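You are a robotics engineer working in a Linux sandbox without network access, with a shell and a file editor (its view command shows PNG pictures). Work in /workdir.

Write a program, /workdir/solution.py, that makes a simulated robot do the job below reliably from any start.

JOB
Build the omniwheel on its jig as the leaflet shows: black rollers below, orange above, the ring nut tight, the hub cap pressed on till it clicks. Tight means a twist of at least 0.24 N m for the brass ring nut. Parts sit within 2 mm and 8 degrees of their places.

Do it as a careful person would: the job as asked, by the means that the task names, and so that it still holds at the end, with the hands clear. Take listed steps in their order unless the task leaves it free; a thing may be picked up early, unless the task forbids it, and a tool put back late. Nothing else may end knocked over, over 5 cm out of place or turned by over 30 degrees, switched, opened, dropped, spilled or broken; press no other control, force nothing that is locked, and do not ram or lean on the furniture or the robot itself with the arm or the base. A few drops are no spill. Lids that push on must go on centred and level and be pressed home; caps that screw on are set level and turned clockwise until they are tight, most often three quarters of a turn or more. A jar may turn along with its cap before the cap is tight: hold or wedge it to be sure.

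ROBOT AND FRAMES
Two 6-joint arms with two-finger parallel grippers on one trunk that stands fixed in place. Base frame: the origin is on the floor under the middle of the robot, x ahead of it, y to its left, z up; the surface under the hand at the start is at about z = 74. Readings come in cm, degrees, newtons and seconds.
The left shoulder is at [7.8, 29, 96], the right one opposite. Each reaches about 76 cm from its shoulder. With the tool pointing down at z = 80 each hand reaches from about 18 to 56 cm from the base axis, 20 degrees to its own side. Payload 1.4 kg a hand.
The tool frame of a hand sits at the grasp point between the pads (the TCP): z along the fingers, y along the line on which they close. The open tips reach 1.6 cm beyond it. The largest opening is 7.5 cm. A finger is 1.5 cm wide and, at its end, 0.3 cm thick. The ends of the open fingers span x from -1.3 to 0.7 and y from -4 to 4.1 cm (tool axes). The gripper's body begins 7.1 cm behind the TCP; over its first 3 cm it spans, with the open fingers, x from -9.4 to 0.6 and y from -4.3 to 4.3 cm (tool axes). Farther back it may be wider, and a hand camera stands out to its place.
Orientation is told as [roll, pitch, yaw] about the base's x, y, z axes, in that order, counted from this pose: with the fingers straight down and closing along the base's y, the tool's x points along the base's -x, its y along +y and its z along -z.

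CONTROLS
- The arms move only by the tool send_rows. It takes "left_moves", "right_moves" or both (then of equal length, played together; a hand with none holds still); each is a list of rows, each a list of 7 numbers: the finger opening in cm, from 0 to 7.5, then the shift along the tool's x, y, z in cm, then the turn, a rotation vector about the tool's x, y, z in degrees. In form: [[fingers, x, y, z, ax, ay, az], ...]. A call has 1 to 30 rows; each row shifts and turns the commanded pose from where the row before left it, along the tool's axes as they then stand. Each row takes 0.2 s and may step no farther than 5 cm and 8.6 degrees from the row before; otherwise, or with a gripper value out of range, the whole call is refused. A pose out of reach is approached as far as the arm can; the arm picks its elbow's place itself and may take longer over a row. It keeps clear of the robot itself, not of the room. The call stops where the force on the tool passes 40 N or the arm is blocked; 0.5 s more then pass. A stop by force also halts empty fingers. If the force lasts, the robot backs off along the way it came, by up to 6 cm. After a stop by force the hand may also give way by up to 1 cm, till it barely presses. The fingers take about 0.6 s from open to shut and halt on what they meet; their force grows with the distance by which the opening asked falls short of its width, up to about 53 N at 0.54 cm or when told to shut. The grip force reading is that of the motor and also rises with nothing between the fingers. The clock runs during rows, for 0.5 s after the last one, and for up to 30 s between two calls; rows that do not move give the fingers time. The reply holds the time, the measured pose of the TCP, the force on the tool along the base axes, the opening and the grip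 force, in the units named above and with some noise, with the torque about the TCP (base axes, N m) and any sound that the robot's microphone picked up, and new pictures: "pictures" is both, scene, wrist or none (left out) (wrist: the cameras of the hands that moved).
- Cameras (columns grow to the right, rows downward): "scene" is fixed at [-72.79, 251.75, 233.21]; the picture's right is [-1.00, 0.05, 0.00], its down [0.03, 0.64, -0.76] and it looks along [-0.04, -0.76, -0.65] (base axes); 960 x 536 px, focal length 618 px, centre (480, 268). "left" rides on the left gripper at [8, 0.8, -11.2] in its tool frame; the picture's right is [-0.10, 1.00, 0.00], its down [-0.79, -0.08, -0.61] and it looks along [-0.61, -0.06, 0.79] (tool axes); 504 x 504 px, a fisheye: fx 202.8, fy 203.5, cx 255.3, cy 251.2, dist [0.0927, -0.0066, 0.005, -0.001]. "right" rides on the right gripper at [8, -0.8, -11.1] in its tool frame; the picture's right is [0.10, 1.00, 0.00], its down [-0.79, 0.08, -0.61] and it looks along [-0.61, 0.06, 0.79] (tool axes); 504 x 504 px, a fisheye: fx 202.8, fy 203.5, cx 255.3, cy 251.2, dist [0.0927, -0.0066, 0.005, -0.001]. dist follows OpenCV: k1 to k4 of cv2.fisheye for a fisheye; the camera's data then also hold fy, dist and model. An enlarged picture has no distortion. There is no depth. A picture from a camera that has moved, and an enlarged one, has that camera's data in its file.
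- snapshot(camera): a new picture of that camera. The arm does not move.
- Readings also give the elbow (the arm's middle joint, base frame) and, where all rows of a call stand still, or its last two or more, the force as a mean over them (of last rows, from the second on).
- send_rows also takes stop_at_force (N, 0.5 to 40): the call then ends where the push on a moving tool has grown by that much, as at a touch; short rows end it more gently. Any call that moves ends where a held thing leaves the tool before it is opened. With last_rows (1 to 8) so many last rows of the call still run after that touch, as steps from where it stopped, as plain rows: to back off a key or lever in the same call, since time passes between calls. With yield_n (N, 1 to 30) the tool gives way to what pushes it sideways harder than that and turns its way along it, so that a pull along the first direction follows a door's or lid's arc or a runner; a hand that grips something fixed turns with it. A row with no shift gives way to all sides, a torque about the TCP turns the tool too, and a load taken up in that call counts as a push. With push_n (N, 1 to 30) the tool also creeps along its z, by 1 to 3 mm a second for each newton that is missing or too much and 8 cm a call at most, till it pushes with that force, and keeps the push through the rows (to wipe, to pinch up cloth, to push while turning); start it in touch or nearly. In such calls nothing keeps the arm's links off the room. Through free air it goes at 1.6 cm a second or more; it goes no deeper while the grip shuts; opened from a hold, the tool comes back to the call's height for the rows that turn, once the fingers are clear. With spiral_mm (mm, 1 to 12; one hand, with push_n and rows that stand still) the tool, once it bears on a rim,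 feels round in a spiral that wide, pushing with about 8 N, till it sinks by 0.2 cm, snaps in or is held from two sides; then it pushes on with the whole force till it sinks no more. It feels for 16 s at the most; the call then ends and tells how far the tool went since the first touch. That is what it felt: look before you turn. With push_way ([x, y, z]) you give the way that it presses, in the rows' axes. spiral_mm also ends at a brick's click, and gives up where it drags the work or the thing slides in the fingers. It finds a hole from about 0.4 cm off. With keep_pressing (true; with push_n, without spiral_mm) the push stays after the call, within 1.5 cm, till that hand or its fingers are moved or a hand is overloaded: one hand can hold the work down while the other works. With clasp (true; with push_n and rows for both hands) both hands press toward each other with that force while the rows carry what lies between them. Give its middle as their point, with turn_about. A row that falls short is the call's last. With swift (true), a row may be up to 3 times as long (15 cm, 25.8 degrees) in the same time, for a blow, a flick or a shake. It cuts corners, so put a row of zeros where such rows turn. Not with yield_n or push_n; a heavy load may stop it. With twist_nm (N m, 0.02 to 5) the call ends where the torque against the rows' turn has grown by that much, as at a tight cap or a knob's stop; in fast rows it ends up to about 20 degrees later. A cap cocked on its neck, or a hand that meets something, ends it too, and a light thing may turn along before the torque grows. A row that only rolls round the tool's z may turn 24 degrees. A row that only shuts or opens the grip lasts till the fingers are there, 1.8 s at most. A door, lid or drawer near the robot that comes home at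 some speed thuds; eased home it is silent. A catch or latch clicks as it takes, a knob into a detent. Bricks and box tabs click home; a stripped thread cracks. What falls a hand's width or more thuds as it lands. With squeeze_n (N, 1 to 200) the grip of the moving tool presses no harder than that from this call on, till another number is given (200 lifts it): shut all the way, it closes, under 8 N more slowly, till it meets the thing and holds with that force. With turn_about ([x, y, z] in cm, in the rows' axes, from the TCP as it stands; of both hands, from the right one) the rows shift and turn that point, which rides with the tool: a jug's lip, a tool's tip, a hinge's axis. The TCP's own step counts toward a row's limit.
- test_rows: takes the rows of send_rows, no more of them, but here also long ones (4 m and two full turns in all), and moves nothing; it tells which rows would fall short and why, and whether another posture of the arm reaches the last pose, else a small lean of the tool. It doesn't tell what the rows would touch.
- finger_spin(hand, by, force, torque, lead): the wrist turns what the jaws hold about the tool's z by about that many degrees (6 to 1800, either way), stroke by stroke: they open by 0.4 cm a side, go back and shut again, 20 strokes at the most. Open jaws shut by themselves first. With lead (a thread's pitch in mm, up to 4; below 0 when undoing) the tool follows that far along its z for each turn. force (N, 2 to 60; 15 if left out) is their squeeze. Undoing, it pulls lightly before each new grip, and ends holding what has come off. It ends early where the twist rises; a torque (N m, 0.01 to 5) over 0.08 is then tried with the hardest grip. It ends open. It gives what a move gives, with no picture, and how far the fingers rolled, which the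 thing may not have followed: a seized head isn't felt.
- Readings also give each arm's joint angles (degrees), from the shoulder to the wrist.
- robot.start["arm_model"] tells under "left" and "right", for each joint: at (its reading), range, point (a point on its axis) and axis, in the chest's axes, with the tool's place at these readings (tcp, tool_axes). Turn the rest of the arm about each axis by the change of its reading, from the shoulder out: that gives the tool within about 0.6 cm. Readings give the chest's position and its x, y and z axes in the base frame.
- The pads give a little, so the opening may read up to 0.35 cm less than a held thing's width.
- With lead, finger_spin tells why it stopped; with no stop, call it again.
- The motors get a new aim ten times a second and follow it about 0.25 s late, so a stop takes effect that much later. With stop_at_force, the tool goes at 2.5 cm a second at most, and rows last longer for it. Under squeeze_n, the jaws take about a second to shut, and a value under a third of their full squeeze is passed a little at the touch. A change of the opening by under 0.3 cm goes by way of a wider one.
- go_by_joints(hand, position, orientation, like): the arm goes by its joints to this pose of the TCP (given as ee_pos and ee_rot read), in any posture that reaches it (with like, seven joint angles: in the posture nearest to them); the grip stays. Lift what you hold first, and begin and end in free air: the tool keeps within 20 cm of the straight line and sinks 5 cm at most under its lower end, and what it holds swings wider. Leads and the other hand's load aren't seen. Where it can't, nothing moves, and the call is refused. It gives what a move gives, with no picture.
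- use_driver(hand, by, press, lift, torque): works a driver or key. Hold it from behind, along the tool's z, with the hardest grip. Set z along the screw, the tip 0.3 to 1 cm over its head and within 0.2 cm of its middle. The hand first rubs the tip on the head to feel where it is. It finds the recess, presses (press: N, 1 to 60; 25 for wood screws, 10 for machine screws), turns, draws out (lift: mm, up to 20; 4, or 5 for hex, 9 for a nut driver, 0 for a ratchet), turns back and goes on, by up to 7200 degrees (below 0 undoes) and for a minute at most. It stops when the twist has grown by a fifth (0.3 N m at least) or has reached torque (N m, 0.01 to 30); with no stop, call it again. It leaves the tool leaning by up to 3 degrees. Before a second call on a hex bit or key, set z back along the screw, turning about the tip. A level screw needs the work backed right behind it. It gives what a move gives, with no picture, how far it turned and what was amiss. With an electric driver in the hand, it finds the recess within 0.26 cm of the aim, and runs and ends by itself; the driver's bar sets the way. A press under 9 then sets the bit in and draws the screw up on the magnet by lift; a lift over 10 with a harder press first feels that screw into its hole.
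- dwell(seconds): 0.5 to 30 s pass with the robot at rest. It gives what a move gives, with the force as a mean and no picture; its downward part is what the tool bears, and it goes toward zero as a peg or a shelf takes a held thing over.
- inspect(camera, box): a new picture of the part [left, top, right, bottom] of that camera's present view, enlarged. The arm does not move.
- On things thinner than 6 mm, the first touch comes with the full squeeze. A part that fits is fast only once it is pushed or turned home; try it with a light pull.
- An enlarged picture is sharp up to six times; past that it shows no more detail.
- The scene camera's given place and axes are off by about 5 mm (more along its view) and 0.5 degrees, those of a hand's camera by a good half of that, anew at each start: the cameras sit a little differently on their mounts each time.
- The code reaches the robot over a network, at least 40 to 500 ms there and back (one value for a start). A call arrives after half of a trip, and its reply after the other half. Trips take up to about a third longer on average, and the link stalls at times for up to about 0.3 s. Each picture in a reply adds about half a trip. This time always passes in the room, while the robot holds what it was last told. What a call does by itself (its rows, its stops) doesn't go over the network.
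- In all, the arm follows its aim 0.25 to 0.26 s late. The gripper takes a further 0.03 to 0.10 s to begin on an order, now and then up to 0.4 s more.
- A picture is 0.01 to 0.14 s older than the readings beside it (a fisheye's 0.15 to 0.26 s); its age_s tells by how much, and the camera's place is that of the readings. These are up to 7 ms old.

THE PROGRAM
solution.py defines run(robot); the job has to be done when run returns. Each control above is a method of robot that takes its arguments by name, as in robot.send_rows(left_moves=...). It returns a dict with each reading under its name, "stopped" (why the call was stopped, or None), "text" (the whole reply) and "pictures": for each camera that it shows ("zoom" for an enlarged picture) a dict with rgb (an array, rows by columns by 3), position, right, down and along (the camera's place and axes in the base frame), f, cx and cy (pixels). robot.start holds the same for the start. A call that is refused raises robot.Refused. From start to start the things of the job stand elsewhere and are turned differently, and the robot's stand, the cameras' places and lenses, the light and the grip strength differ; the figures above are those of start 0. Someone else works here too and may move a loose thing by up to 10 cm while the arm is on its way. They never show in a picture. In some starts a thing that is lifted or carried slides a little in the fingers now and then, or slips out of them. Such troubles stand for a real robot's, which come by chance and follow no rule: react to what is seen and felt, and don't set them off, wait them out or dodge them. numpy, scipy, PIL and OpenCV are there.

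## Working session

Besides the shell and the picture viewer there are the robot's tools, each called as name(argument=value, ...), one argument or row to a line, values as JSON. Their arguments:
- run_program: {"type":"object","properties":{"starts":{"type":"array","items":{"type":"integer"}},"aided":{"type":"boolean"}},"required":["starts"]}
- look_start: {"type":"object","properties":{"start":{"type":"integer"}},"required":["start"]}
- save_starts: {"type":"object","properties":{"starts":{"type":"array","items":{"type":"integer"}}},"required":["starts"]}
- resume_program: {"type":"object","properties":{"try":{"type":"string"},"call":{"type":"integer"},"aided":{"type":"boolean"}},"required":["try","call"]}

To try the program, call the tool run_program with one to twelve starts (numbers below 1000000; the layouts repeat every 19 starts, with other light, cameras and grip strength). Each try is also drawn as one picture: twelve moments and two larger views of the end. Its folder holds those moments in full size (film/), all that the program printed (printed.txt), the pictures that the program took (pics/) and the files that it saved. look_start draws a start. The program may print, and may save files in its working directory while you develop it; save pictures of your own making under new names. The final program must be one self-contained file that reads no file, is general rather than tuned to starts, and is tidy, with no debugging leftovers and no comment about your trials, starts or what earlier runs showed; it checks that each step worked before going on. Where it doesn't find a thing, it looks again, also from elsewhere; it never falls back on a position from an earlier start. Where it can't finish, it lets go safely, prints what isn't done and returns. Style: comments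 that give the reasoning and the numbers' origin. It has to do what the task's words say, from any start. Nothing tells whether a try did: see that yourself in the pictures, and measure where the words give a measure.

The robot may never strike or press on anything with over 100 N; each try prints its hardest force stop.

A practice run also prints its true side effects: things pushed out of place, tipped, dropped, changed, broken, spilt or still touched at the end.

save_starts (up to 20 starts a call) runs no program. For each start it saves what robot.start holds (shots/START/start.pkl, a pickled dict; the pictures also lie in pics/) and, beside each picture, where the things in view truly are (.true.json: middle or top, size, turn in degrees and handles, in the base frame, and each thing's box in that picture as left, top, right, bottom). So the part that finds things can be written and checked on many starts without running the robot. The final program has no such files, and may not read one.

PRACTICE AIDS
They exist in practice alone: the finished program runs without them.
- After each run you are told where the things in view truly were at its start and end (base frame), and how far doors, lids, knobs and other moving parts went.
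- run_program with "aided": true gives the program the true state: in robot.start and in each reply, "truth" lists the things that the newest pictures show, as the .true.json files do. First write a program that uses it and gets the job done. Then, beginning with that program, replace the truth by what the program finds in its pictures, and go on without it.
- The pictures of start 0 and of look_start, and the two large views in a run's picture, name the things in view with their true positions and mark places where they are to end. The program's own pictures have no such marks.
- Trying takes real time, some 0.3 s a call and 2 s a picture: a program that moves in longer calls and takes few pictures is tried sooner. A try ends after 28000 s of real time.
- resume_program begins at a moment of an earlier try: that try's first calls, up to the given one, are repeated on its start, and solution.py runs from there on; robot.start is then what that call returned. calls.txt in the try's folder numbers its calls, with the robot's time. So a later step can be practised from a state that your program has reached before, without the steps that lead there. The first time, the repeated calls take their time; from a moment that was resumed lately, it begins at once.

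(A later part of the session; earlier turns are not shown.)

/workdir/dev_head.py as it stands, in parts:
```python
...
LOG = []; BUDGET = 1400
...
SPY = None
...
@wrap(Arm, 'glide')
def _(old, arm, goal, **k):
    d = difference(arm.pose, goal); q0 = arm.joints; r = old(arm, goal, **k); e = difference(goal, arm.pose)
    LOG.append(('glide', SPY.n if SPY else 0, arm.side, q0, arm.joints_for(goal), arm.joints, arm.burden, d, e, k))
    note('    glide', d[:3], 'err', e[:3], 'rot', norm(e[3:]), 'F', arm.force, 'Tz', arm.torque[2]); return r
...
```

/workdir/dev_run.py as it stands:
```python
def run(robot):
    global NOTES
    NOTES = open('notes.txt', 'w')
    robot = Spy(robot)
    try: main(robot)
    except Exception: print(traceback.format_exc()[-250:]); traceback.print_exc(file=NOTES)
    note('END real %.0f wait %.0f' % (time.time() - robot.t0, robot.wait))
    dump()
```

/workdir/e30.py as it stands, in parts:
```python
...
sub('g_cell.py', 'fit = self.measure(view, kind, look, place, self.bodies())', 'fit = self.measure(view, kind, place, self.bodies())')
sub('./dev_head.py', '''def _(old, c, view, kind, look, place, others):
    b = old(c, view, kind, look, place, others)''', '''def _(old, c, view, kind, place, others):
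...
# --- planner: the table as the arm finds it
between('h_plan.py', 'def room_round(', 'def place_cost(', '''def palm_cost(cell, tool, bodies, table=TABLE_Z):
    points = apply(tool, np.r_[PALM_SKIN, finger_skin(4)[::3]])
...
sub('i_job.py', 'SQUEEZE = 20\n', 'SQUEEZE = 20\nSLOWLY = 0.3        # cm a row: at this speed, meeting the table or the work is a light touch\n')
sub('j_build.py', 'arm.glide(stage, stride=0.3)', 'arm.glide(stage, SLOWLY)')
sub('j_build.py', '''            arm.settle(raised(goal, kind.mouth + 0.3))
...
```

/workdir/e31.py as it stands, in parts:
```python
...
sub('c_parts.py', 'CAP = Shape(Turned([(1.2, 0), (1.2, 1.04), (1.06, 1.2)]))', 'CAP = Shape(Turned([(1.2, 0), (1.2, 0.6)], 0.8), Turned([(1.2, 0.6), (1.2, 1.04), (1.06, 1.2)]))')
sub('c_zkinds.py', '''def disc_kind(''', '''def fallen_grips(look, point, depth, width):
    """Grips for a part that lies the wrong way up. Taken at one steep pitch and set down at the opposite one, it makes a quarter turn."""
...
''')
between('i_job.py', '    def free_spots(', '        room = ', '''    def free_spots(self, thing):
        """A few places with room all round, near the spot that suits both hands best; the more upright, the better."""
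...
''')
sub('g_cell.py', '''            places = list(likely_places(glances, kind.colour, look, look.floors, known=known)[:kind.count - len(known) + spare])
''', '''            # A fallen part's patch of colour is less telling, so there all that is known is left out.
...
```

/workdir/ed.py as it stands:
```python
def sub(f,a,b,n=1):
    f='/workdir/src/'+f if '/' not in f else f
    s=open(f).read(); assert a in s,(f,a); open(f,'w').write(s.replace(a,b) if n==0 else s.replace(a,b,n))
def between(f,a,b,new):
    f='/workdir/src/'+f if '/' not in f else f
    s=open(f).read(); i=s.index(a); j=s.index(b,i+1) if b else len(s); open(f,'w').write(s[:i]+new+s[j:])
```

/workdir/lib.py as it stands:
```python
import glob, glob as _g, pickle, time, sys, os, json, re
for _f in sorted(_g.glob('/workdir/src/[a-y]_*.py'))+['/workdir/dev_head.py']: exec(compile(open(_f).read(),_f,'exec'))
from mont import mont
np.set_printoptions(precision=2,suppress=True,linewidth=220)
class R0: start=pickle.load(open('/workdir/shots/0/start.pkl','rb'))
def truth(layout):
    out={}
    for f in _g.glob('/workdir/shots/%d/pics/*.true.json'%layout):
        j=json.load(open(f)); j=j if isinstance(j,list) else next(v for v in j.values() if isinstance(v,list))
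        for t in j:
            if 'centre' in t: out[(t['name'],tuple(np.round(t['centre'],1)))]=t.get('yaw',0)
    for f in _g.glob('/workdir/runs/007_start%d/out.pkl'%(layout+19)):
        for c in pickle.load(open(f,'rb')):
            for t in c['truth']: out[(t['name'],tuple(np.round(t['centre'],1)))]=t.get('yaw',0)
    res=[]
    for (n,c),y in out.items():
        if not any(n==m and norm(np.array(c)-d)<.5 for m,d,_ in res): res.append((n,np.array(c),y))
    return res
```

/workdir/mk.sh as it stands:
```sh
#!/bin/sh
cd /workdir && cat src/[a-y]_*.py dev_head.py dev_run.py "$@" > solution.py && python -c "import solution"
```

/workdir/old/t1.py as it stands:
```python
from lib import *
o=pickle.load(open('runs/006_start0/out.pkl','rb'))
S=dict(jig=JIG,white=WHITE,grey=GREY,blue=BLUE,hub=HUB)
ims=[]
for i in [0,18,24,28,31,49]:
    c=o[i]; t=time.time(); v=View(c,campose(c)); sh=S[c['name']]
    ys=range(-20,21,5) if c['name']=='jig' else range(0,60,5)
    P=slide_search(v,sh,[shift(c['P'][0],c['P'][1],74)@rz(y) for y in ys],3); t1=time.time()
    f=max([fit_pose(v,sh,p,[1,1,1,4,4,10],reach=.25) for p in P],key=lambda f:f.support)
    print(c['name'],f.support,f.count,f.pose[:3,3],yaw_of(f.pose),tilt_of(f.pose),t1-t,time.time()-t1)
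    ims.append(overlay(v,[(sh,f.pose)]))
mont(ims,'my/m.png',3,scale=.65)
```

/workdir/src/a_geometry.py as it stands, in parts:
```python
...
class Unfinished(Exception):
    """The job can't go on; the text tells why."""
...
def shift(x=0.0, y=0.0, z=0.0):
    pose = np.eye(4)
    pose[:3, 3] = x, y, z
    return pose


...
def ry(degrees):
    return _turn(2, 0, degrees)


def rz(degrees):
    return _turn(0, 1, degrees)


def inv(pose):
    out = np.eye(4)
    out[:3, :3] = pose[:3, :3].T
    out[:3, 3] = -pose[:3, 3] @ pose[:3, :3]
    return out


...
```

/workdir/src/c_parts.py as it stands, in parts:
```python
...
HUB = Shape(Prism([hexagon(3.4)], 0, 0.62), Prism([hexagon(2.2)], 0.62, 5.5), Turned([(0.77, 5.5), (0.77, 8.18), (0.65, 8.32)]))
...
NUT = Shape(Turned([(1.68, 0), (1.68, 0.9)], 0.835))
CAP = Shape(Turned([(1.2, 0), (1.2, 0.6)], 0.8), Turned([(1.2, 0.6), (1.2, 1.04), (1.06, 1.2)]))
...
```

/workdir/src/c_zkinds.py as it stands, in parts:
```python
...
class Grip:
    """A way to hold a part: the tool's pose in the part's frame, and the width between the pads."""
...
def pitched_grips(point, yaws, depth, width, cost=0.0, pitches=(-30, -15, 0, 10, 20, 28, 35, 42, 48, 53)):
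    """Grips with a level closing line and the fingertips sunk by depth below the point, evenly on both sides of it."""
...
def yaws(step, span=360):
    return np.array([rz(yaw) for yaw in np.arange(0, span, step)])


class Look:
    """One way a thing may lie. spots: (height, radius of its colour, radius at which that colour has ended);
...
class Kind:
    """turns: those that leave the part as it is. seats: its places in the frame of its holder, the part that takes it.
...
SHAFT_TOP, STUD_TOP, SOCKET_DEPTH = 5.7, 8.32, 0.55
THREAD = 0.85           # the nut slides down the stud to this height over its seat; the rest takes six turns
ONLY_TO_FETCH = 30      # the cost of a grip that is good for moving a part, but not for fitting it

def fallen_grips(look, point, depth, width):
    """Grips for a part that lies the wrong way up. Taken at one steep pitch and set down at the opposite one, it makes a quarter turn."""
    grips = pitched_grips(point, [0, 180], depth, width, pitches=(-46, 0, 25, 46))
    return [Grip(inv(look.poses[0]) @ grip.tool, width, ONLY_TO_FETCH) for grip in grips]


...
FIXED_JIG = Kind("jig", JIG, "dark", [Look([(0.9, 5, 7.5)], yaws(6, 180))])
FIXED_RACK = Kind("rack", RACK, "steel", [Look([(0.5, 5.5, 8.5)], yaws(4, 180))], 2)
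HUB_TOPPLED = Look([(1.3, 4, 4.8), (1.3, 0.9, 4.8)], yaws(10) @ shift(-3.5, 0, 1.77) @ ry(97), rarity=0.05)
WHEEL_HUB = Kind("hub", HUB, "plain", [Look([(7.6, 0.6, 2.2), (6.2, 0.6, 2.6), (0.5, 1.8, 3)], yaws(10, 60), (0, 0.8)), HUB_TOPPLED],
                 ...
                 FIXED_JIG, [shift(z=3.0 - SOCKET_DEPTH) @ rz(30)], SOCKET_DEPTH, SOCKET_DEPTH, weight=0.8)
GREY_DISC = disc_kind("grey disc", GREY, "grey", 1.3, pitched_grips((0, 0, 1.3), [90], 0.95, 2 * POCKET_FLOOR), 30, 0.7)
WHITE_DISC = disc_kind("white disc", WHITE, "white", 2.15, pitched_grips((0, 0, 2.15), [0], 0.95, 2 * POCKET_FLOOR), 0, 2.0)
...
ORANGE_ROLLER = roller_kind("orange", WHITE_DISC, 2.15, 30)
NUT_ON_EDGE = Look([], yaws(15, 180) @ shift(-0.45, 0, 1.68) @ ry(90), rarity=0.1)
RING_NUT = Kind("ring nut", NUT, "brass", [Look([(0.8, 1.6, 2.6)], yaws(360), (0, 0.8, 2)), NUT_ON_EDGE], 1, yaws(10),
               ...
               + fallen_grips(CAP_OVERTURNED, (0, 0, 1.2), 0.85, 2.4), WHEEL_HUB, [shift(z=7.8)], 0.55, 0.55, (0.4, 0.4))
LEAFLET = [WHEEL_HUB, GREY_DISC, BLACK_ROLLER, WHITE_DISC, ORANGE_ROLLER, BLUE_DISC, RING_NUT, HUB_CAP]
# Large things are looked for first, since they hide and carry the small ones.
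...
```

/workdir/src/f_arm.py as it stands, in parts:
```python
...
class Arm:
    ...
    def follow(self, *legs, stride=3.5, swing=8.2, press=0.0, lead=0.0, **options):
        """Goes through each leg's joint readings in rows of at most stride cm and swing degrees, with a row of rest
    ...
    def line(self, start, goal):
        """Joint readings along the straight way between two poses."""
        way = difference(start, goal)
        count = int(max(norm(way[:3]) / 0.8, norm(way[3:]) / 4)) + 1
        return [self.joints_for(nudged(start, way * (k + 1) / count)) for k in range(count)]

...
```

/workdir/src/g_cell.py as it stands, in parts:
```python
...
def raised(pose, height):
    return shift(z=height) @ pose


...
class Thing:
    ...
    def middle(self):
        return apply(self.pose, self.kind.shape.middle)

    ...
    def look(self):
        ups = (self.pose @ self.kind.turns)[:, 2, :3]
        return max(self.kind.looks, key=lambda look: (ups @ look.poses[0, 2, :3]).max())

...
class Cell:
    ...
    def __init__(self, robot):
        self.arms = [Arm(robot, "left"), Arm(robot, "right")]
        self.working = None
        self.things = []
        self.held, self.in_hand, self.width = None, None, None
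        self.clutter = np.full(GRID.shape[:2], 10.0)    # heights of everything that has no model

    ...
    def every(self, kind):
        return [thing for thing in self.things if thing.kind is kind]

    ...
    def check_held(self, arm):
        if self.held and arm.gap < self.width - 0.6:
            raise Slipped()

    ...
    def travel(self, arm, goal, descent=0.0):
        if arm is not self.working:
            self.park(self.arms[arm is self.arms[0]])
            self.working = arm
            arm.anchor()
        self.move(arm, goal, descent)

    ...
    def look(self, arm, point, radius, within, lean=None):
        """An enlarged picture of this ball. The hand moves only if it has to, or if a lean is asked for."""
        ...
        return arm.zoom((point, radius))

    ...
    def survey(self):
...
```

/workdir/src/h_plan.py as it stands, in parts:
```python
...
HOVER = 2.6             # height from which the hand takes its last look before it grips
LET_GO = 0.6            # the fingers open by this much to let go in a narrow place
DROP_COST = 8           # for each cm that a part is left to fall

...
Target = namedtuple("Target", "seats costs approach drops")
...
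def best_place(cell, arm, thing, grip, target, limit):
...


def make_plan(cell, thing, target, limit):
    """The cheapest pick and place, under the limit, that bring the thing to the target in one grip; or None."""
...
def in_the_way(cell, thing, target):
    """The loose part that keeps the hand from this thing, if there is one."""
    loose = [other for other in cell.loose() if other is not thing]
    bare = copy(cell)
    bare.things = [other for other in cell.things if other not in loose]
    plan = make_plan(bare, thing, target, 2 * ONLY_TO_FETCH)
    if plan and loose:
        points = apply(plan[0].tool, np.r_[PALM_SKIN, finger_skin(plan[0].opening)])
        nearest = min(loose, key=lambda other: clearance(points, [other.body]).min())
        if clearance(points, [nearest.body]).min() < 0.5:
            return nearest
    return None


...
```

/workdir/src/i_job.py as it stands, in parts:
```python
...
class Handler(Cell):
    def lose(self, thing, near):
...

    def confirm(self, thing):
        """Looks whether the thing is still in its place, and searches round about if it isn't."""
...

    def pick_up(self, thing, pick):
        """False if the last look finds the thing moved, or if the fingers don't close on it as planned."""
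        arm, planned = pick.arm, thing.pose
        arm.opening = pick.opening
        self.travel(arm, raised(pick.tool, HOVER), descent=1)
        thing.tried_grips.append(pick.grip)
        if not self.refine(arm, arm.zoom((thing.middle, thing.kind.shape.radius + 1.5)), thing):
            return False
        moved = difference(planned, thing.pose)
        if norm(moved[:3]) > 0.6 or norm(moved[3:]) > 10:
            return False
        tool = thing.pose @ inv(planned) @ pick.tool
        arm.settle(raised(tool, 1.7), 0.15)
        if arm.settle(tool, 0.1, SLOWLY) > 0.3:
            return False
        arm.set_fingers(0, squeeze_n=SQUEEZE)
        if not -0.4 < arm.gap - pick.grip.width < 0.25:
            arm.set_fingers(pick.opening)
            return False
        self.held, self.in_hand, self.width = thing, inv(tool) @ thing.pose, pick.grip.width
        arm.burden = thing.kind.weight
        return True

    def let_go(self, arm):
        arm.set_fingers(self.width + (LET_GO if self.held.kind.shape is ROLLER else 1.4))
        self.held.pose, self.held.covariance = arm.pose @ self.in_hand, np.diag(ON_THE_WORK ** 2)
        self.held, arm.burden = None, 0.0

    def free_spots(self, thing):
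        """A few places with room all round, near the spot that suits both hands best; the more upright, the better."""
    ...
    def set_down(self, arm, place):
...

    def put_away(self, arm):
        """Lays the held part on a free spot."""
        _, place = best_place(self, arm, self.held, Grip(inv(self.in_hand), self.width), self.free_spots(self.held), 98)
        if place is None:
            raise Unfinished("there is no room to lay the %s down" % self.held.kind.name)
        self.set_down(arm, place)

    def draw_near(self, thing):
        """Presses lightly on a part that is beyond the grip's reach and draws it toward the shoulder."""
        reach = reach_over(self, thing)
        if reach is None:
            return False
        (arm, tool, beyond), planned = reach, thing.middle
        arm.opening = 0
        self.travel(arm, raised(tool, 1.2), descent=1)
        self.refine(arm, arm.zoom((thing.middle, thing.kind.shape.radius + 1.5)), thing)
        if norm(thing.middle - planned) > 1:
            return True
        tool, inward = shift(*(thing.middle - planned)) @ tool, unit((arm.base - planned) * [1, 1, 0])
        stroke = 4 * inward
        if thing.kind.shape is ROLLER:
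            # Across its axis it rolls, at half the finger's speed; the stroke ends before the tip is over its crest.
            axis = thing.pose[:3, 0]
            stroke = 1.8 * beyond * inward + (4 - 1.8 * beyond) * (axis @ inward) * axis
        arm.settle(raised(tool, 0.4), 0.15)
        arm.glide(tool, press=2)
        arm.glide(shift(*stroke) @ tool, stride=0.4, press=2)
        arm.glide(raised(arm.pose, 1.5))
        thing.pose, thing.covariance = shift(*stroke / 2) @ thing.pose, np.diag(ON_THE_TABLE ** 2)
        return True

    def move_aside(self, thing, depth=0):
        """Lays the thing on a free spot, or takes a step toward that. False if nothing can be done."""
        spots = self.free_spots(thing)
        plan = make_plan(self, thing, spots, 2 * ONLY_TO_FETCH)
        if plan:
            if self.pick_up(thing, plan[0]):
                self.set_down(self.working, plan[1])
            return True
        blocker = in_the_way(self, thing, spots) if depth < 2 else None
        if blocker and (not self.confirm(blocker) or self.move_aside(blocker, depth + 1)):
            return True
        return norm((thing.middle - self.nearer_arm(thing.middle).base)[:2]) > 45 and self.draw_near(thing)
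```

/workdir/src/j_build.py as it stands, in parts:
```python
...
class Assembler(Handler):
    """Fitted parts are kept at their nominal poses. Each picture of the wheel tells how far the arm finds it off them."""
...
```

```bash
cd /workdir && python - <<'E'
from ed import *
sub('c_zkinds.py','pitches=(-46, 0, 25, 46)','pitches=(-40, 0, 25, 38, 49)')
sub('c_zkinds.py','def fallen_grips(look, point, depth, width):','def fallen_grips(pose, point, depth, width):')
sub('c_zkinds.py','Grip(inv(look.poses[0]) @ grip.tool','Grip(inv(pose) @ grip.tool')
between('c_zkinds.py', 'HUB_TOPPLED = ', 'GREY_DISC = ', '''HUB_TOPPLED = shift(-3.5, 0, 1.77) @ ry(97)
WHEEL_HUB = Kind("hub", HUB, "plain",
                 [Look([(7.6, 0.6, 2.2), (6.2, 0.6, 2.6), (0.5, 1.8, 3)], yaws(10, 60), (0, 0.8)),
                  Look([(1.3, 4, 4.8), (1.3, 0.9, 4.8)], yaws(10) @ HUB_TOPPLED, rarity=0.05)], 1, yaws(60),
                 pitched_grips((0, 0, 5.5), [90], 1.8, 2.2) + fallen_grips(HUB_TOPPLED, (0, 0, 1.35), 0.9, 2.45)
                 + fallen_grips(HUB_TOPPLED @ rz(30), (-0.5, 0, 1.4), 0.45, 2.2),
                 FIXED_JIG, [shift(z=3.0 - SOCKET_DEPTH) @ rz(30)], SOCKET_DEPTH, SOCKET_DEPTH, weight=0.8)
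''')
between('c_zkinds.py', 'NUT_ON_EDGE = ', 'LEAFLET = ', '''NUT_ON_EDGE = shift(-0.45, 0, 1.68) @ ry(90)
RING_NUT = Kind("ring nut", NUT, "brass",
                [Look([(0.8, 1.6, 2.6)], yaws(360), (0, 0.8, 2)), Look([], yaws(15, 180) @ NUT_ON_EDGE, rarity=0.1)], 1, yaws(10),
                pitched_grips((0, 0, 0.9), [0], 0.68, 3.36) + fallen_grips(NUT_ON_EDGE, (0.3, 0, 1.68), 0.6, 3.36),
                WHEEL_HUB, [shift(z=6.7)], 1.62, 1.62, (THREAD, THREAD), 0.4)
CAP_ON_EDGE, CAP_OVERTURNED = shift(-0.6, 0, 1.2) @ ry(90), shift(z=1.2) @ ry(180)
HUB_CAP = Kind("hub cap", CAP, "red",
               [Look([(1, 0.9, 2.2)], yaws(360), (0, 0.8, 2)), Look([], yaws(15) @ CAP_ON_EDGE, rarity=0.1),
                Look([], yaws(360) @ CAP_OVERTURNED)], 1, yaws(10),
               pitched_grips((0, 0, 1.2), [0], 0.85, 2.4) + fallen_grips(CAP_ON_EDGE, (0.4, 0, 1.2), 0.6, 2.4)
               + fallen_grips(CAP_OVERTURNED, (0, 0, 1.2), 0.7, 2.4),
               WHEEL_HUB, [shift(z=7.8)], 0.55, 0.55, (0.4, 0.4))
''')
sub('i_job.py','make_plan(self, thing, spots, 2 * ONLY_TO_FETCH)','make_plan(self, thing, spots, ANY_COST)')
sub('h_plan.py','target, 2 * ONLY_TO_FETCH)','target, ANY_COST)')
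sub('h_plan.py','DROP_COST = 8 ','ANY_COST = 70\nDROP_COST = 8 ')
E
timeout 550 python t22.py | sed 's/-0\b/0/g; s/\/r0//g; s/ d0.0//g'
```

```text
hub 1 5s (61,-28) NONE | (34,10) p49>p-48 L0 | (65,11) NONE | (33,20) p0>p0 L1 p0>p0 L1 p0>p0 L1 p0>p0 L1 | (64,-23) NONE | (63,28) p25>p25 L1 p0>p0 L1 p0>p0 L1 p0>p0 L1 | (61,29) p25>p25 L1 p0>p0 L1 p0>p0 L1 p0>p0 L1 | (59,25) p0>p0 L1 p0>p0 L1 p0>p0 L1 p0>p0 L1 | (30,-8) p49>p-48 L0 | (64,-22) p38>p38 L1 p49>p-48 L0 | (32,-7) p49>p-48 L0 | (66,-11) p49>p49 L1 p49>p-48 L0 | (65,26) p33/r-30>p33/r-30 L1 p49>p-48 L0 | (49,-25) p0>p0 L1 p49>p-48 L0
hub cap 2 17s (51,-30) p49>p-41 L1 p0>p0 L1 p0>p0 L1 p0>p0 L1 | (65,5) p49>p-41 L1 p-37>p-37 L1 p-42>p48 L0 | (37,10) p49>p-41 L1 p0>p0 L1 p0>p0 L1 p0>p0 L1 | (33,0) p49>p-41 L1 p-37>p-37 L1 p-42>p48 L0 | (56,-25) p49>p-41 L1 p0>p0 L1 p0>p0 L1 p0>p0 L1 | (58,25) p49>p-41 L1 p-37>p-37 L1 p-42>p48 L0 | (33,-26) p49>p-41 L1 p-37>p-37 L1 p-42>p48 L0 | (53,0) p49>p-41 L1 p0>p0 L1 p0>p0 L1 p0>p0 L1 | (47,0) p49>p-41 L1 p0>p0 L1 p0>p0 L1 p0>p0 L1 | (33,5) p49>p-41 L1 p-37>p-37 L1 p-42>p48 L0 | (42,18) p49>p-41 L1 p-37>p-37 L1 p-42>p48 L0 | (34,-6) p49>p-41 L1 p-37>p-37 L1 p-42>p48 L0 | (55,-12) p49>p-41 L1 p0>p0 L1 p0>p0 L1 p0>p0 L1 | (51,-24) p49>p-41 L1 p0>p0 L1 p0>p0 L1 p0>p0 L1
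hub cap 1 10s (33,-1) p-42>p48 L0 | (64,11) p38>p37/r-10 L1 p0>p0 L1 p0>p0 L1 p0>p0 L1 | (62,5) p37/r-10>p37/r-10 L1 p0>p0 L1 p0>p0 L1 p0>p0 L1 | (56,4) p25>p25 L1 p0>p0 L1 p0>p0 L1 p0>p0 L1 | (49,19) p0>p0 L1 p0>p0 L1 p0>p0 L1 p0>p0 L1 | (43,-20) p48/r-10>p-41 d0.1 L0 | (37,22) p49>p-41 d0.1 L0 | (64,-18) p48/r10>p-41 d0.1 L0 | (31,-20) p-42>p48 L0 | (58,3) p37/r-10>p37/r-10 L1 p0>p0 L1 p-42>p48 L0 | (50,-29) p-42>p48 L0 | (56,9) p48/r-10>p-41 d0.1 L0 | (33,-15) p49>p-41 d0.1 L0 | (35,5) p-42>p48 L0
ring nut 1 8s (35,-11) p-42>p48 L0 | (62,-9) p37/r-10>p37/r-10 L1 p0/r10>p0 L1 p-42>p48 L0 | (60,5) p25/r-10>p25 L1 p-42>p48 L0 | (39,-26) p0>p0 L1 p-37>p-36/r10 L1 p-42>p48 L0 | (51,-19) p0>p0 L1 p-37>p-36/r10 L1 p-42>p48 L0 | (34,-3) p-42>p48 L0 | (56,-25) p0/r10>p0 L1 p-42>p48 L0 | (37,27) p0/r-10>p0 L1 p-36/r10>p-36/r-10 L1 p-36/r-10>p-36/r-10 L1 p-36/r-10>p-36/r-10 L1 | (57,-25) p25/r10>p25 L1 p-42>p48 L0 | (33,-30) p-42>p48 L0 | (66,-14) p23/r20>p25 L1 p-37>p-36/r10 L1 p-42>p48 L0 | (36,5) p0>p0 L1 p-36/r10>p-36/r-10 L1 p-36/r-10>p-36/r-10 L1 p-36/r-10>p-36/r-10 L1 | (56,29) p25>p25 L1 p-42>p48 L0 | (62,8) p37/r10>p37/r-10 L1 p-42>p48 L0
```

```bash
cd /workdir && python - <<'E'
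from ed import *
between('i_job.py','        ways = ','        size = ','''        ways = [(rz(yaw) @ look.poses[0], 20 * rank + 10 * (abs(yaw) > 45))
                for rank, look in enumerate(looks[-2:]) for yaw in (-100, -40, 0, 40, 100)]
''')
sub('c_zkinds.py','shift(-3.5, 0, 1.77) @ ry(97)','shift(3.5, 0, 1.77) @ ry(-97)')
sub('c_zkinds.py','(-0.5, 0, 1.4)','(0.5, 0, 1.4)')
sub('c_zkinds.py','shift(-0.45, 0, 1.68) @ ry(90)','shift(0.45, 0, 1.68) @ ry(-90)')
sub('c_zkinds.py','(0.3, 0, 1.68)','(-0.3, 0, 1.68)')
sub('c_zkinds.py','shift(-0.6, 0, 1.2) @ ry(90)','shift(0.6, 0, 1.2) @ ry(-90)')
sub('c_zkinds.py','(0.4, 0, 1.2)','(-0.4, 0, 1.2)')
sub('h_plan.py','ANY_COST = 70','ANY_COST = 80')
sub('./t22.py','sp,70','sp,80')
E
timeout 550 python t22.py | sed 's/-0\b/0/g; s/\/r0//g; s/ d0.0//g'
```

```text
hub 1 3s (61,-28) p33/r30>p33/r30 L1 p49>p-48 L0 | (34,10) p0>p0 L1 p49>p-48 L0 | (65,11) NONE | (33,20) p49>p-48 L0 | (64,-23) p33/r30>p33/r30 L1 p49>p-48 L0 | (63,28) p25>p25 L1 p49>p-48 L0 | (61,29) p25>p25 L1 p49>p-48 L0 | (32,20) p49>p-48 L0 | (30,-8) p49>p-48 L0 | (64,-22) p38>p38 L1 p49>p-48 L0 | (32,-7) p0>p0 L1 p49>p-48 L0 | (66,-11) p49>p-48 L0 | (65,26) p33/r30>p33/r-30 L1 p49>p-48 L0 | (51,-18) p0>p0 L1 p49>p-48 L0
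hub cap 2 10s (49,-25) p49>p-41 L1 p-42>p48 L0 | (51,-30) p49>p-41 L1 p-42>p48 L0 | (65,5) p49>p-41 L1 p-42>p48 L0 | (37,10) p49>p-41 L1 p-42>p48 L0 | (33,0) p49>p-41 L1 p-42>p48 L0 | (56,-25) p49>p-41 L1 p-42>p48 L0 | (58,25) p25>p25 L2 p49>p-41 L1 p-42>p48 L0 | (33,-26) p49>p-41 L1 p-42>p48 L0 | (53,0) p49>p-41 L1 p-42>p48 L0 | (47,0) p49>p-41 L1 p-42>p48 L0 | (33,5) p49>p-41 L1 p-42>p48 L0 | (42,18) p49>p-41 L1 p-42>p48 L0 | (34,-6) p49>p-41 L1 p-42>p48 L0 | (55,-12) p49>p-41 L1 p-42>p48 L0
hub cap 1 10s (51,-24) p0>p0/r-10 L1 p-42>p48 L0 | (33,-1) p0>p0/r10 L1 p-42>p48 L0 | (64,11) NONE | (62,5) p48/r-10>p-41 d0.1 L0 | (56,4) p48/r-10>p-41 d0.1 L0 | (49,19) p49>p-41 d0.1 L0 | (43,-20) p0>p0/r-10 L1 p-42>p48 L0 | (37,22) p0>p0/r10 L1 p-42>p48 L0 | (55,-10) p48/r10>p-41 d0.1 L0 | (64,-18) p38>p37/r10 L1 p-42>p48 L0 | (31,-20) p-42>p48 L0 | (58,3) p49>p-41 d0.1 L0 | (50,-29) p-37>p-37 L1 p-42>p48 L0 | (56,9) p25/r-10>p25/r-10 L1 p-42>p48 L0
ring nut 1 8s (33,-15) p-37>p-36/r10 L1 p-42>p48 L0 | (35,5) p0/r10>p0 L1 p-42>p48 L0 | (35,-11) p0/r10>p0 L1 p-42>p48 L0 | (62,-9) p-36/r10>p-36/r10 L1 p-42>p48 L0 | (60,5) p25/r-10>p25/r-10 L1 p-42>p48 L0 | (39,-26) p0>p0 L1 p-42>p48 L0 | (51,-19) p0>p0 L1 p-42>p48 L0 | (34,-3) p-37>p-36/r10 L1 p-42>p48 L0 | (56,-25) p0/r10>p0/r-20 L1 p-42>p48 L0 | (37,27) p0/r-10>p0 L1 p-42>p48 L0 | (57,-25) p0/r20>p0/r-20 L1 p-42>p48 L0 | (33,-30) p-42>p48 L0 | (66,-14) p23/r20>p25 L1 p-42>p48 L0 | (36,5) p-42>p48 L0
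```

```bash
cd /workdir && python - <<'E'
from ed import *
between('i_job.py','    def put_away(','    def draw_near(','''    def put_away(self, arm):
        """Lays the held part on a free spot: level, or askew if it has turned too far in the fingers for that."""
        spots = self.free_spots(self.held)
        for grip in (Grip(inv(self.in_hand), self.grip.width), self.grip):
            _, place = best_place(self, arm, self.held, grip, spots, ANY_COST)
            if place:
                return self.set_down(arm, place)
        raise Unfinished("there is no room to lay the %s down" % self.held.kind.name)

''')
sub('i_job.py','self.held, self.in_hand, self.width = thing, inv(tool) @ thing.pose, pick.grip.width','self.held, self.in_hand, self.grip = thing, inv(tool) @ thing.pose, pick.grip')
sub('i_job.py','self.width +','self.grip.width +')
sub('g_cell.py','self.in_hand, self.width = None','self.in_hand, self.grip = None')
sub('g_cell.py','self.width - 0.6','self.grip.width - 0.6')
sub('j_build.py','self.width)','self.grip.width)')
E
grep -n "self.width" src/*; cat > x9.py <<'E'
def true_of(kind):
    for l in LOG[::-1]:
        if l[0] == 'call':
            for t in l[4].get('truth', []):
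                if t['name'].endswith(kind.name) and 'centre' in t: return '%s t%s' % (t['centre'], t.get('tilt'))
def rescue(c, kind, near):
    c.lose(c.every(kind)[0], near); s = ''
    for k in range(5):
        if not c.every(kind): s += ' LOST'; c.survey()
        th = c.every(kind)[0]
        if not c.confirm(th): s += ' gone'; continue
        s += ' @%d L%d(%s)' % (SPY.n, kind.looks.index(th.look), true_of(kind))
        if th.look is kind.looks[0]: break
        c.move_aside(th)
    print(kind.name, s)
def main(robot):
    c = Assembler(robot); c.survey()
    for kind in (WHEEL_HUB, HUB_CAP, RING_NUT):
      try:
        th = c.every(kind)[0]; c.confirm(th); sp = c.free_spots(th); pl = make_plan(c, th, sp, 80)
        if pl and c.pick_up(th, pl[0]):
            a = c.working; c.travel(a, raised(pl[1].tool, 7)); a.opening = 6
            a.follow(a.line(a.pose, shift(0, 5 * a.side, 2) @ a.pose), stride=2.2); c.let_go(a)
            rescue(c, kind, np.r_[th.middle[:2], 74])
        th = c.every(kind)[0]
        for look in kind.looks[1:]:
            c.confirm(th); sp = c.free_spots(th)
            seats = [shift(*(s @ inv(kind.looks[0].poses[0]))[:2, 3], 74) @ rz(y) @ look.poses[0] for s in sp.seats[::len(sp.seats) // 6] for y in (range(0, 360, 20) if look is kind.looks[-1] else (140, 160, 180, 200, 220, 100, 260))]
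            pl = make_plan(c, th, Target(seats, [0] * len(seats), HOVER, (0, 0.4)), 80)
            if pl and c.pick_up(th, pl[0]): c.set_down(c.working, pl[1])
            else: print('no flip', kind.name)
        rescue(c, kind, np.r_[th.middle[:2], 74])
      except Slipped:
        th = c.held; c.let_go(c.working); rescue(c, kind, np.r_[th.middle[:2], 74])
E
./mk.sh x9.py
```

```text
src/c_zkinds.py:12:        self.tool, self.width, self.cost = tool, width, cost
```

run_program(
  starts=[2,3,5,6],
  aided=true,
)

```text
start 2: the program ran to its end; ended at 102 s after 82 calls; force stops 0; side effects: none; picture: runs/030_start2/film.png
truly, at the start (base frame, cm): wheel hub middle [57.5, 32.5, 78.2], turned 17.0 degrees; grey lower disc middle [72.9, 36.1, 74.6], turned -141.0 degrees; white middle disc middle [61.1, 18.4, 75.1], turned 6.0 degrees; blue top disc middle [35.6, 0.4, 75.3], turned 39.0 degrees; black barrel roller middle [32.0, 11.0, 75.0], turned -56.0 degrees; black barrel roller middle [52.1, 7.3, 75.8], turned -111.0 degrees; black barrel roller middle [36.2, 27.6, 75.0], turned -134.0 degrees; black barrel roller middle [59.2, 4.8, 75.0], turned 26.0 degrees; black barrel roller middle [67.2, -1.3, 75.0], turned 144.0 degrees; black barrel roller middle [30.6, 21.4, 75.0], turned 136.0 degrees; orange barrel roller middle [56.6, -20.1, 75.0], turned 110.0 degrees; orange barrel roller middle [57.0, -3.3, 75.0], turned -61.0 degrees; orange barrel roller middle [39.4, -22.5, 75.0], turned 125.0 degrees; orange barrel roller middle [50.9, -12.7, 75.8], turned -8.0 degrees; orange barrel roller middle [47.2, 9.1, 75.8], turned 134.0 degrees; orange barrel roller middle [25.3, -7.8, 75.0], turned -128.0 degrees
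truly, at the end (base frame, cm): wheel hub middle [57.5, 32.5, 78.2], turned 17.0 degrees; grey lower disc middle [72.9, 36.1, 74.6], turned -141.0 degrees; white middle disc middle [61.1, 18.4, 75.1], turned 6.0 degrees; blue top disc middle [35.6, 0.4, 75.3], turned 39.0 degrees; black barrel roller middle [32.0, 11.0, 75.0], turned -56.0 degrees; black barrel roller middle [52.1, 7.3, 75.8], turned -111.0 degrees; black barrel roller middle [36.2, 27.6, 75.0], turned -134.0 degrees; black barrel roller middle [59.2, 4.8, 75.0], turned 26.0 degrees; black barrel roller middle [67.2, -1.3, 75.0], turned 144.0 degrees; orange barrel roller middle [56.6, -20.1, 75.0], turned 110.0 degrees; orange barrel roller middle [57.0, -3.3, 75.0], turned -61.0 degrees; orange barrel roller middle [39.4, -22.5, 75.0], turned 125.0 degrees; orange barrel roller middle [50.9, -12.7, 75.8], turned -8.0 degrees; orange barrel roller middle [47.2, 9.1, 75.8], turned 134.0 degrees; orange barrel roller middle [25.3, -7.8, 75.0], turned -128.0 degrees; brass ring nut middle [54.9, -32.3, 74.4], turned 129.0 degrees
 line 2083, in <lambda>
    old = getattr(cls, name); setattr(cls, name, lambda *a, **k: fn(old, *a, **k))
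                                                                 ~~^^^^^^^^^^^^^^
TypeError: _() takes 3 positional arguments but 4 were given

start 3: the program ran to its end; ended at 117 s after 89 calls; force stops 0; side effects: none; picture: runs/030_start3/film.png
truly, at the start (base frame, cm): wheel hub middle [60.9, 13.0, 78.2], turned -122.0 degrees; grey lower disc middle [69.4, 39.4, 74.6], turned 130.0 degrees; white middle disc middle [61.0, 22.8, 75.1], turned -98.0 degrees; blue top disc middle [37.5, -25.1, 75.3], turned 18.0 degrees; black barrel roller middle [48.7, 5.3, 75.8], turned 129.0 degrees; black barrel roller middle [40.9, 27.5, 75.4], turned -37.0 degrees; black barrel roller middle [52.4, 9.9, 75.8], turned -154.0 degrees; black barrel roller middle [29.7, 30.8, 75.0], turned -28.0 degrees; black barrel roller middle [41.2, 33.1, 75.1], turned -177.0 degrees; black barrel roller middle [63.1, 2.5, 75.0], turned 100.0 degrees; orange barrel roller middle [67.3, 9.5, 75.0], turned 68.0 degrees; orange barrel roller middle [57.7, 3.6, 75.0], turned 15.0 degrees; orange barrel roller middle [35.9, 7.9, 75.0], turned 116.0 degrees; orange barrel roller middle [66.3, -3.8, 75.0], turned -28.0 degrees; orange barrel roller middle [36.6, -15.4, 75.0], turned -121.0 degrees; orange barrel roller middle [39.8, -2.7, 75.0], turned 149.0 degrees
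truly, at the end (base frame, cm): wheel hub middle [60.9, 13.0, 78.2], turned -122.0 degrees; grey lower disc middle [69.4, 39.4, 74.6], turned 130.0 degrees; white middle disc middle [61.0, 22.8, 75.1], turned -98.0 degrees; blue top disc middle [37.5, -25.1, 75.3], turned 18.0 degrees; black barrel roller middle [48.7, 5.3, 75.8], turned 129.0 degrees; black barrel roller middle [52.4, 9.9, 75.8], turned -154.0 degrees; black barrel roller middle [63.1, 2.5, 75.0], turned 100.0 degrees; orange barrel roller middle [67.3, 9.5, 75.0], turned 68.0 degrees; orange barrel roller middle [57.7, 3.6, 75.0], turned 15.0 degrees; orange barrel roller middle [66.3, -3.8, 75.0], turned -28.0 degrees; orange barrel roller middle [36.6, -15.4, 75.0], turned -121.0 degrees; orange barrel roller middle [39.8, -2.7, 75.0], turned 149.0 degrees; brass ring nut middle [59.6, -26.1, 74.4], turned 39.0 degrees; red hub cap middle [66.0, -21.9, 74.6], turned -132.0 degrees; leaflet middle [82.5, 4.8, 87.3], turned -88.0 degrees; orange ball middle [49.0, 44.0, 76.5], turned -90.0 degrees
 line 2083, in <lambda>
    old = getattr(cls, name); setattr(cls, name, lambda *a, **k: fn(old, *a, **k))
                                                                 ~~^^^^^^^^^^^^^^
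TypeError: _() takes 3 positional arguments but 4 were given

start 5: the program ran to its end; ended at 132 s after 90 calls; force stops 0; side effects: none; picture: runs/030_start5/film.png
truly, at the start (base frame, cm): wheel hub middle [60.3, -17.8, 78.2], turned -55.0 degrees; grey lower disc middle [60.6, 43.5, 74.6], turned -123.0 degrees; white middle disc middle [60.1, 23.9, 75.1], turned -88.0 degrees; blue top disc middle [62.1, -2.2, 75.3], turned -91.0 degrees; black barrel roller middle [39.9, 6.6, 75.0], turned 76.0 degrees; black barrel roller middle [38.5, 17.4, 75.0], turned -94.0 degrees; black barrel roller middle [73.6, 32.4, 75.0], turned -16.0 degrees; black barrel roller middle [48.8, 14.5, 75.8], turned -45.0 degrees; black barrel roller middle [49.0, -0.6, 75.1], turned 76.0 degrees; orange barrel roller middle [51.8, 7.5, 75.8], turned 129.0 degrees; orange barrel roller middle [67.4, -21.6, 75.0], turned -117.0 degrees; orange barrel roller middle [37.5, 1.2, 75.0], turned -85.0 degrees; orange barrel roller middle [44.1, -25.5, 75.0], turned -70.0 degrees; orange barrel roller middle [38.0, -7.4, 75.0], turned -107.0 degrees; brass ring nut middle [32.0, -15.9, 74.4], turned 124.0 degrees; red hub cap middle [54.4, -21.4, 74.6], turned 155.0 degrees
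truly, at the end (base frame, cm): wheel hub middle [60.3, -17.8, 78.2], turned -55.0 degrees; grey lower disc middle [60.6, 43.5, 74.6], turned -123.0 degrees; white middle disc middle [60.1, 23.9, 75.1], turned -88.0 degrees; blue top disc middle [62.1, -2.2, 75.3], turned -91.0 degrees; black barrel roller middle [39.9, 6.6, 75.0], turned 76.0 degrees; black barrel roller middle [38.5, 17.4, 75.0], turned -94.0 degrees; black barrel roller middle [57.6, 12.0, 75.0], turned -99.0 degrees; black barrel roller middle [73.6, 32.4, 75.0], turned -16.0 degrees; black barrel roller middle [48.8, 14.5, 75.8], turned -45.0 degrees; black barrel roller middle [49.0, -0.6, 75.1], turned 76.0 degrees; orange barrel roller middle [51.8, 7.5, 75.8], turned 129.0 degrees; orange barrel roller middle [67.4, -21.6, 75.0], turned -117.0 degrees; orange barrel roller middle [44.1, -25.5, 75.0], turned -70.0 degrees; orange barrel roller middle [63.8, 5.8, 75.0], turned -8.0 degrees; red hub cap middle [54.4, -21.4, 74.6], turned 155.0 degrees; tape measure middle [57.0, -40.0, 77.3], turned -60.0 degrees
 line 2083, in <lambda>
    old = getattr(cls, name); setattr(cls, name, lambda *a, **k: fn(old, *a, **k))
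                                                                 ~~^^^^^^^^^^^^^^
TypeError: _() takes 3 positional arguments but 4 were given

start 6: the program ran to its end; ended at 126 s after 84 calls; force stops 0; side effects: none; picture: runs/030_start6/film.png
truly, at the start (base frame, cm): wheel hub middle [54.7, -33.8, 78.2], turned 177.0 degrees; grey lower disc middle [67.7, 21.4, 74.6], turned 89.0 degrees; white middle disc middle [64.0, 6.1, 75.1], turned -83.0 degrees; blue top disc middle [59.3, -14.4, 75.3], turned -59.0 degrees; black barrel roller middle [39.6, -9.7, 75.0], turned -122.0 degrees; black barrel roller middle [52.4, -3.5, 75.8], turned 151.0 degrees; black barrel roller middle [69.5, -6.3, 75.0], turned 71.0 degrees; black barrel roller middle [36.4, -0.9, 75.0], turned 144.0 degrees; black barrel roller middle [48.6, -9.8, 75.8], turned -50.0 degrees; black barrel roller middle [27.4, 13.0, 75.0], turned -152.0 degrees; orange barrel roller middle [42.8, 5.0, 75.0], turned -74.0 degrees; orange barrel roller middle [40.1, -15.0, 75.0], turned -17.0 degrees; orange barrel roller middle [61.6, -29.3, 75.0], turned -168.0 degrees; orange barrel roller middle [27.5, 0.4, 75.0], turned 90.0 degrees; orange barrel roller middle [34.7, -23.8, 75.0], turned -149.0 degrees; orange barrel roller middle [58.5, -24.7, 75.0], turned -15.0 degrees
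truly, at the end (base frame, cm): wheel hub middle [54.7, -33.8, 78.2], turned 177.0 degrees; grey lower disc middle [67.7, 21.4, 74.6], turned 89.0 degrees; white middle disc middle [64.0, 6.1, 75.1], turned -83.0 degrees; blue top disc middle [59.3, -14.4, 75.3], turned -59.0 degrees; black barrel roller middle [39.6, -9.7, 75.0], turned -122.0 degrees; black barrel roller middle [52.4, -3.5, 75.8], turned 151.0 degrees; black barrel roller middle [69.5, -6.3, 75.0], turned 71.0 degrees; black barrel roller middle [36.4, -0.9, 75.0], turned 144.0 degrees; black barrel roller middle [48.6, -9.8, 75.8], turned -50.0 degrees; black barrel roller middle [27.4, 13.0, 75.0], turned -152.0 degrees; orange barrel roller middle [42.8, 5.0, 75.0], turned -74.0 degrees; orange barrel roller middle [40.1, -15.0, 75.0], turned -17.0 degrees; orange barrel roller middle [61.6, -29.3, 75.0], turned -168.0 degrees; orange barrel roller middle [27.5, 0.4, 75.0], turned 90.0 degrees; orange barrel roller middle [34.7, -23.8, 75.0], turned -149.0 degrees; orange barrel roller middle [58.5, -24.7, 75.0], turned -15.0 degrees
 line 2083, in <lambda>
    old = getattr(cls, name); setattr(cls, name, lambda *a, **k: fn(old, *a, **k))
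                                                                 ~~^^^^^^^^^^^^^^
TypeError: _() takes 3 positional arguments but 4 were given
```

```bash
cd /workdir && python - <<'E'
from ed import *
sub('./dev_head.py','def _(old, arm, goal, **k):','def _(old, arm, goal, *a, **k):')
sub('./dev_head.py','r = old(arm, goal, **k); e =','r = old(arm, goal, *a, **k); e =')
E
cat t1.py; grep -h "lacks" runs/030*/notes.txt; ls runs/030_start2/*.pkl | tail -5
```

```text
from lib import *
# dry run of the motion with a fake robot
class Fake:
    start=R0.start; Refused=Exception
    def __init__(s): s.T={n:link_frames(sd,np.delete(s.start[n+'_joint angles'],2))[-1] for n,sd in (('left',1),('right',-1))}; s.rows=0
    def send_rows(s,**k):
        r=dict(s.start); r['stopped']=None
        for n,sd in (('left',1),('right',-1)):
            for row in k.get(n+'_moves',[]):
                assert norm(np.array(row[1:4]))<=5 and norm(np.array(row[4:]))<=8.6,row
                s.T[n]=s.T[n]@nudged(np.eye(4),np.array(row[1:])); s.rows+=1
            r[n+'_joint angles']=np.insert(solve_joints(sd,s.T[n]),2,0); r[n+'_ee_pos']=s.T[n][:3,3]
        return r
if __name__=='__main__':
    f=Fake(); c=Cell(f)
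    for arm in c.arms:
        goals=[shift(21, 22 * arm.side, 88) @ tool_turn(0, -22)]+[with_camera_at(arm, (x, arm.side * y, z), tool_turn(arm.side * h, p)) for x,y,z,p,h in SURVEY]+[c.viewpoint(arm,np.array(p,float),22,l) for p,l in (((50,0,75),-25),((50,0,75),25),((80,30*arm.side,75),0),((30,15*arm.side,75),0))]
        for g in goals:
            t=time.time(); n=f.rows; c.travel(arm,g); print(arm.name,f.rows-n,round(time.time()-t,2),g[:3,3],difference(arm.pose,g),arm.joints)
[78 97] !survey lacks
[85 112] !survey lacks
[84 121] !survey lacks
[78 114] !survey lacks
runs/030_start2/m076.pkl
runs/030_start2/m078.pkl
runs/030_start2/plan080.pkl
runs/030_start2/r080.pkl
runs/030_start2/r082.pkl
```

```bash
cd /workdir && ./mk.sh x9.py && python -m pyflakes solution.py 2>/dev/null | head
```

```text
(no output)
```

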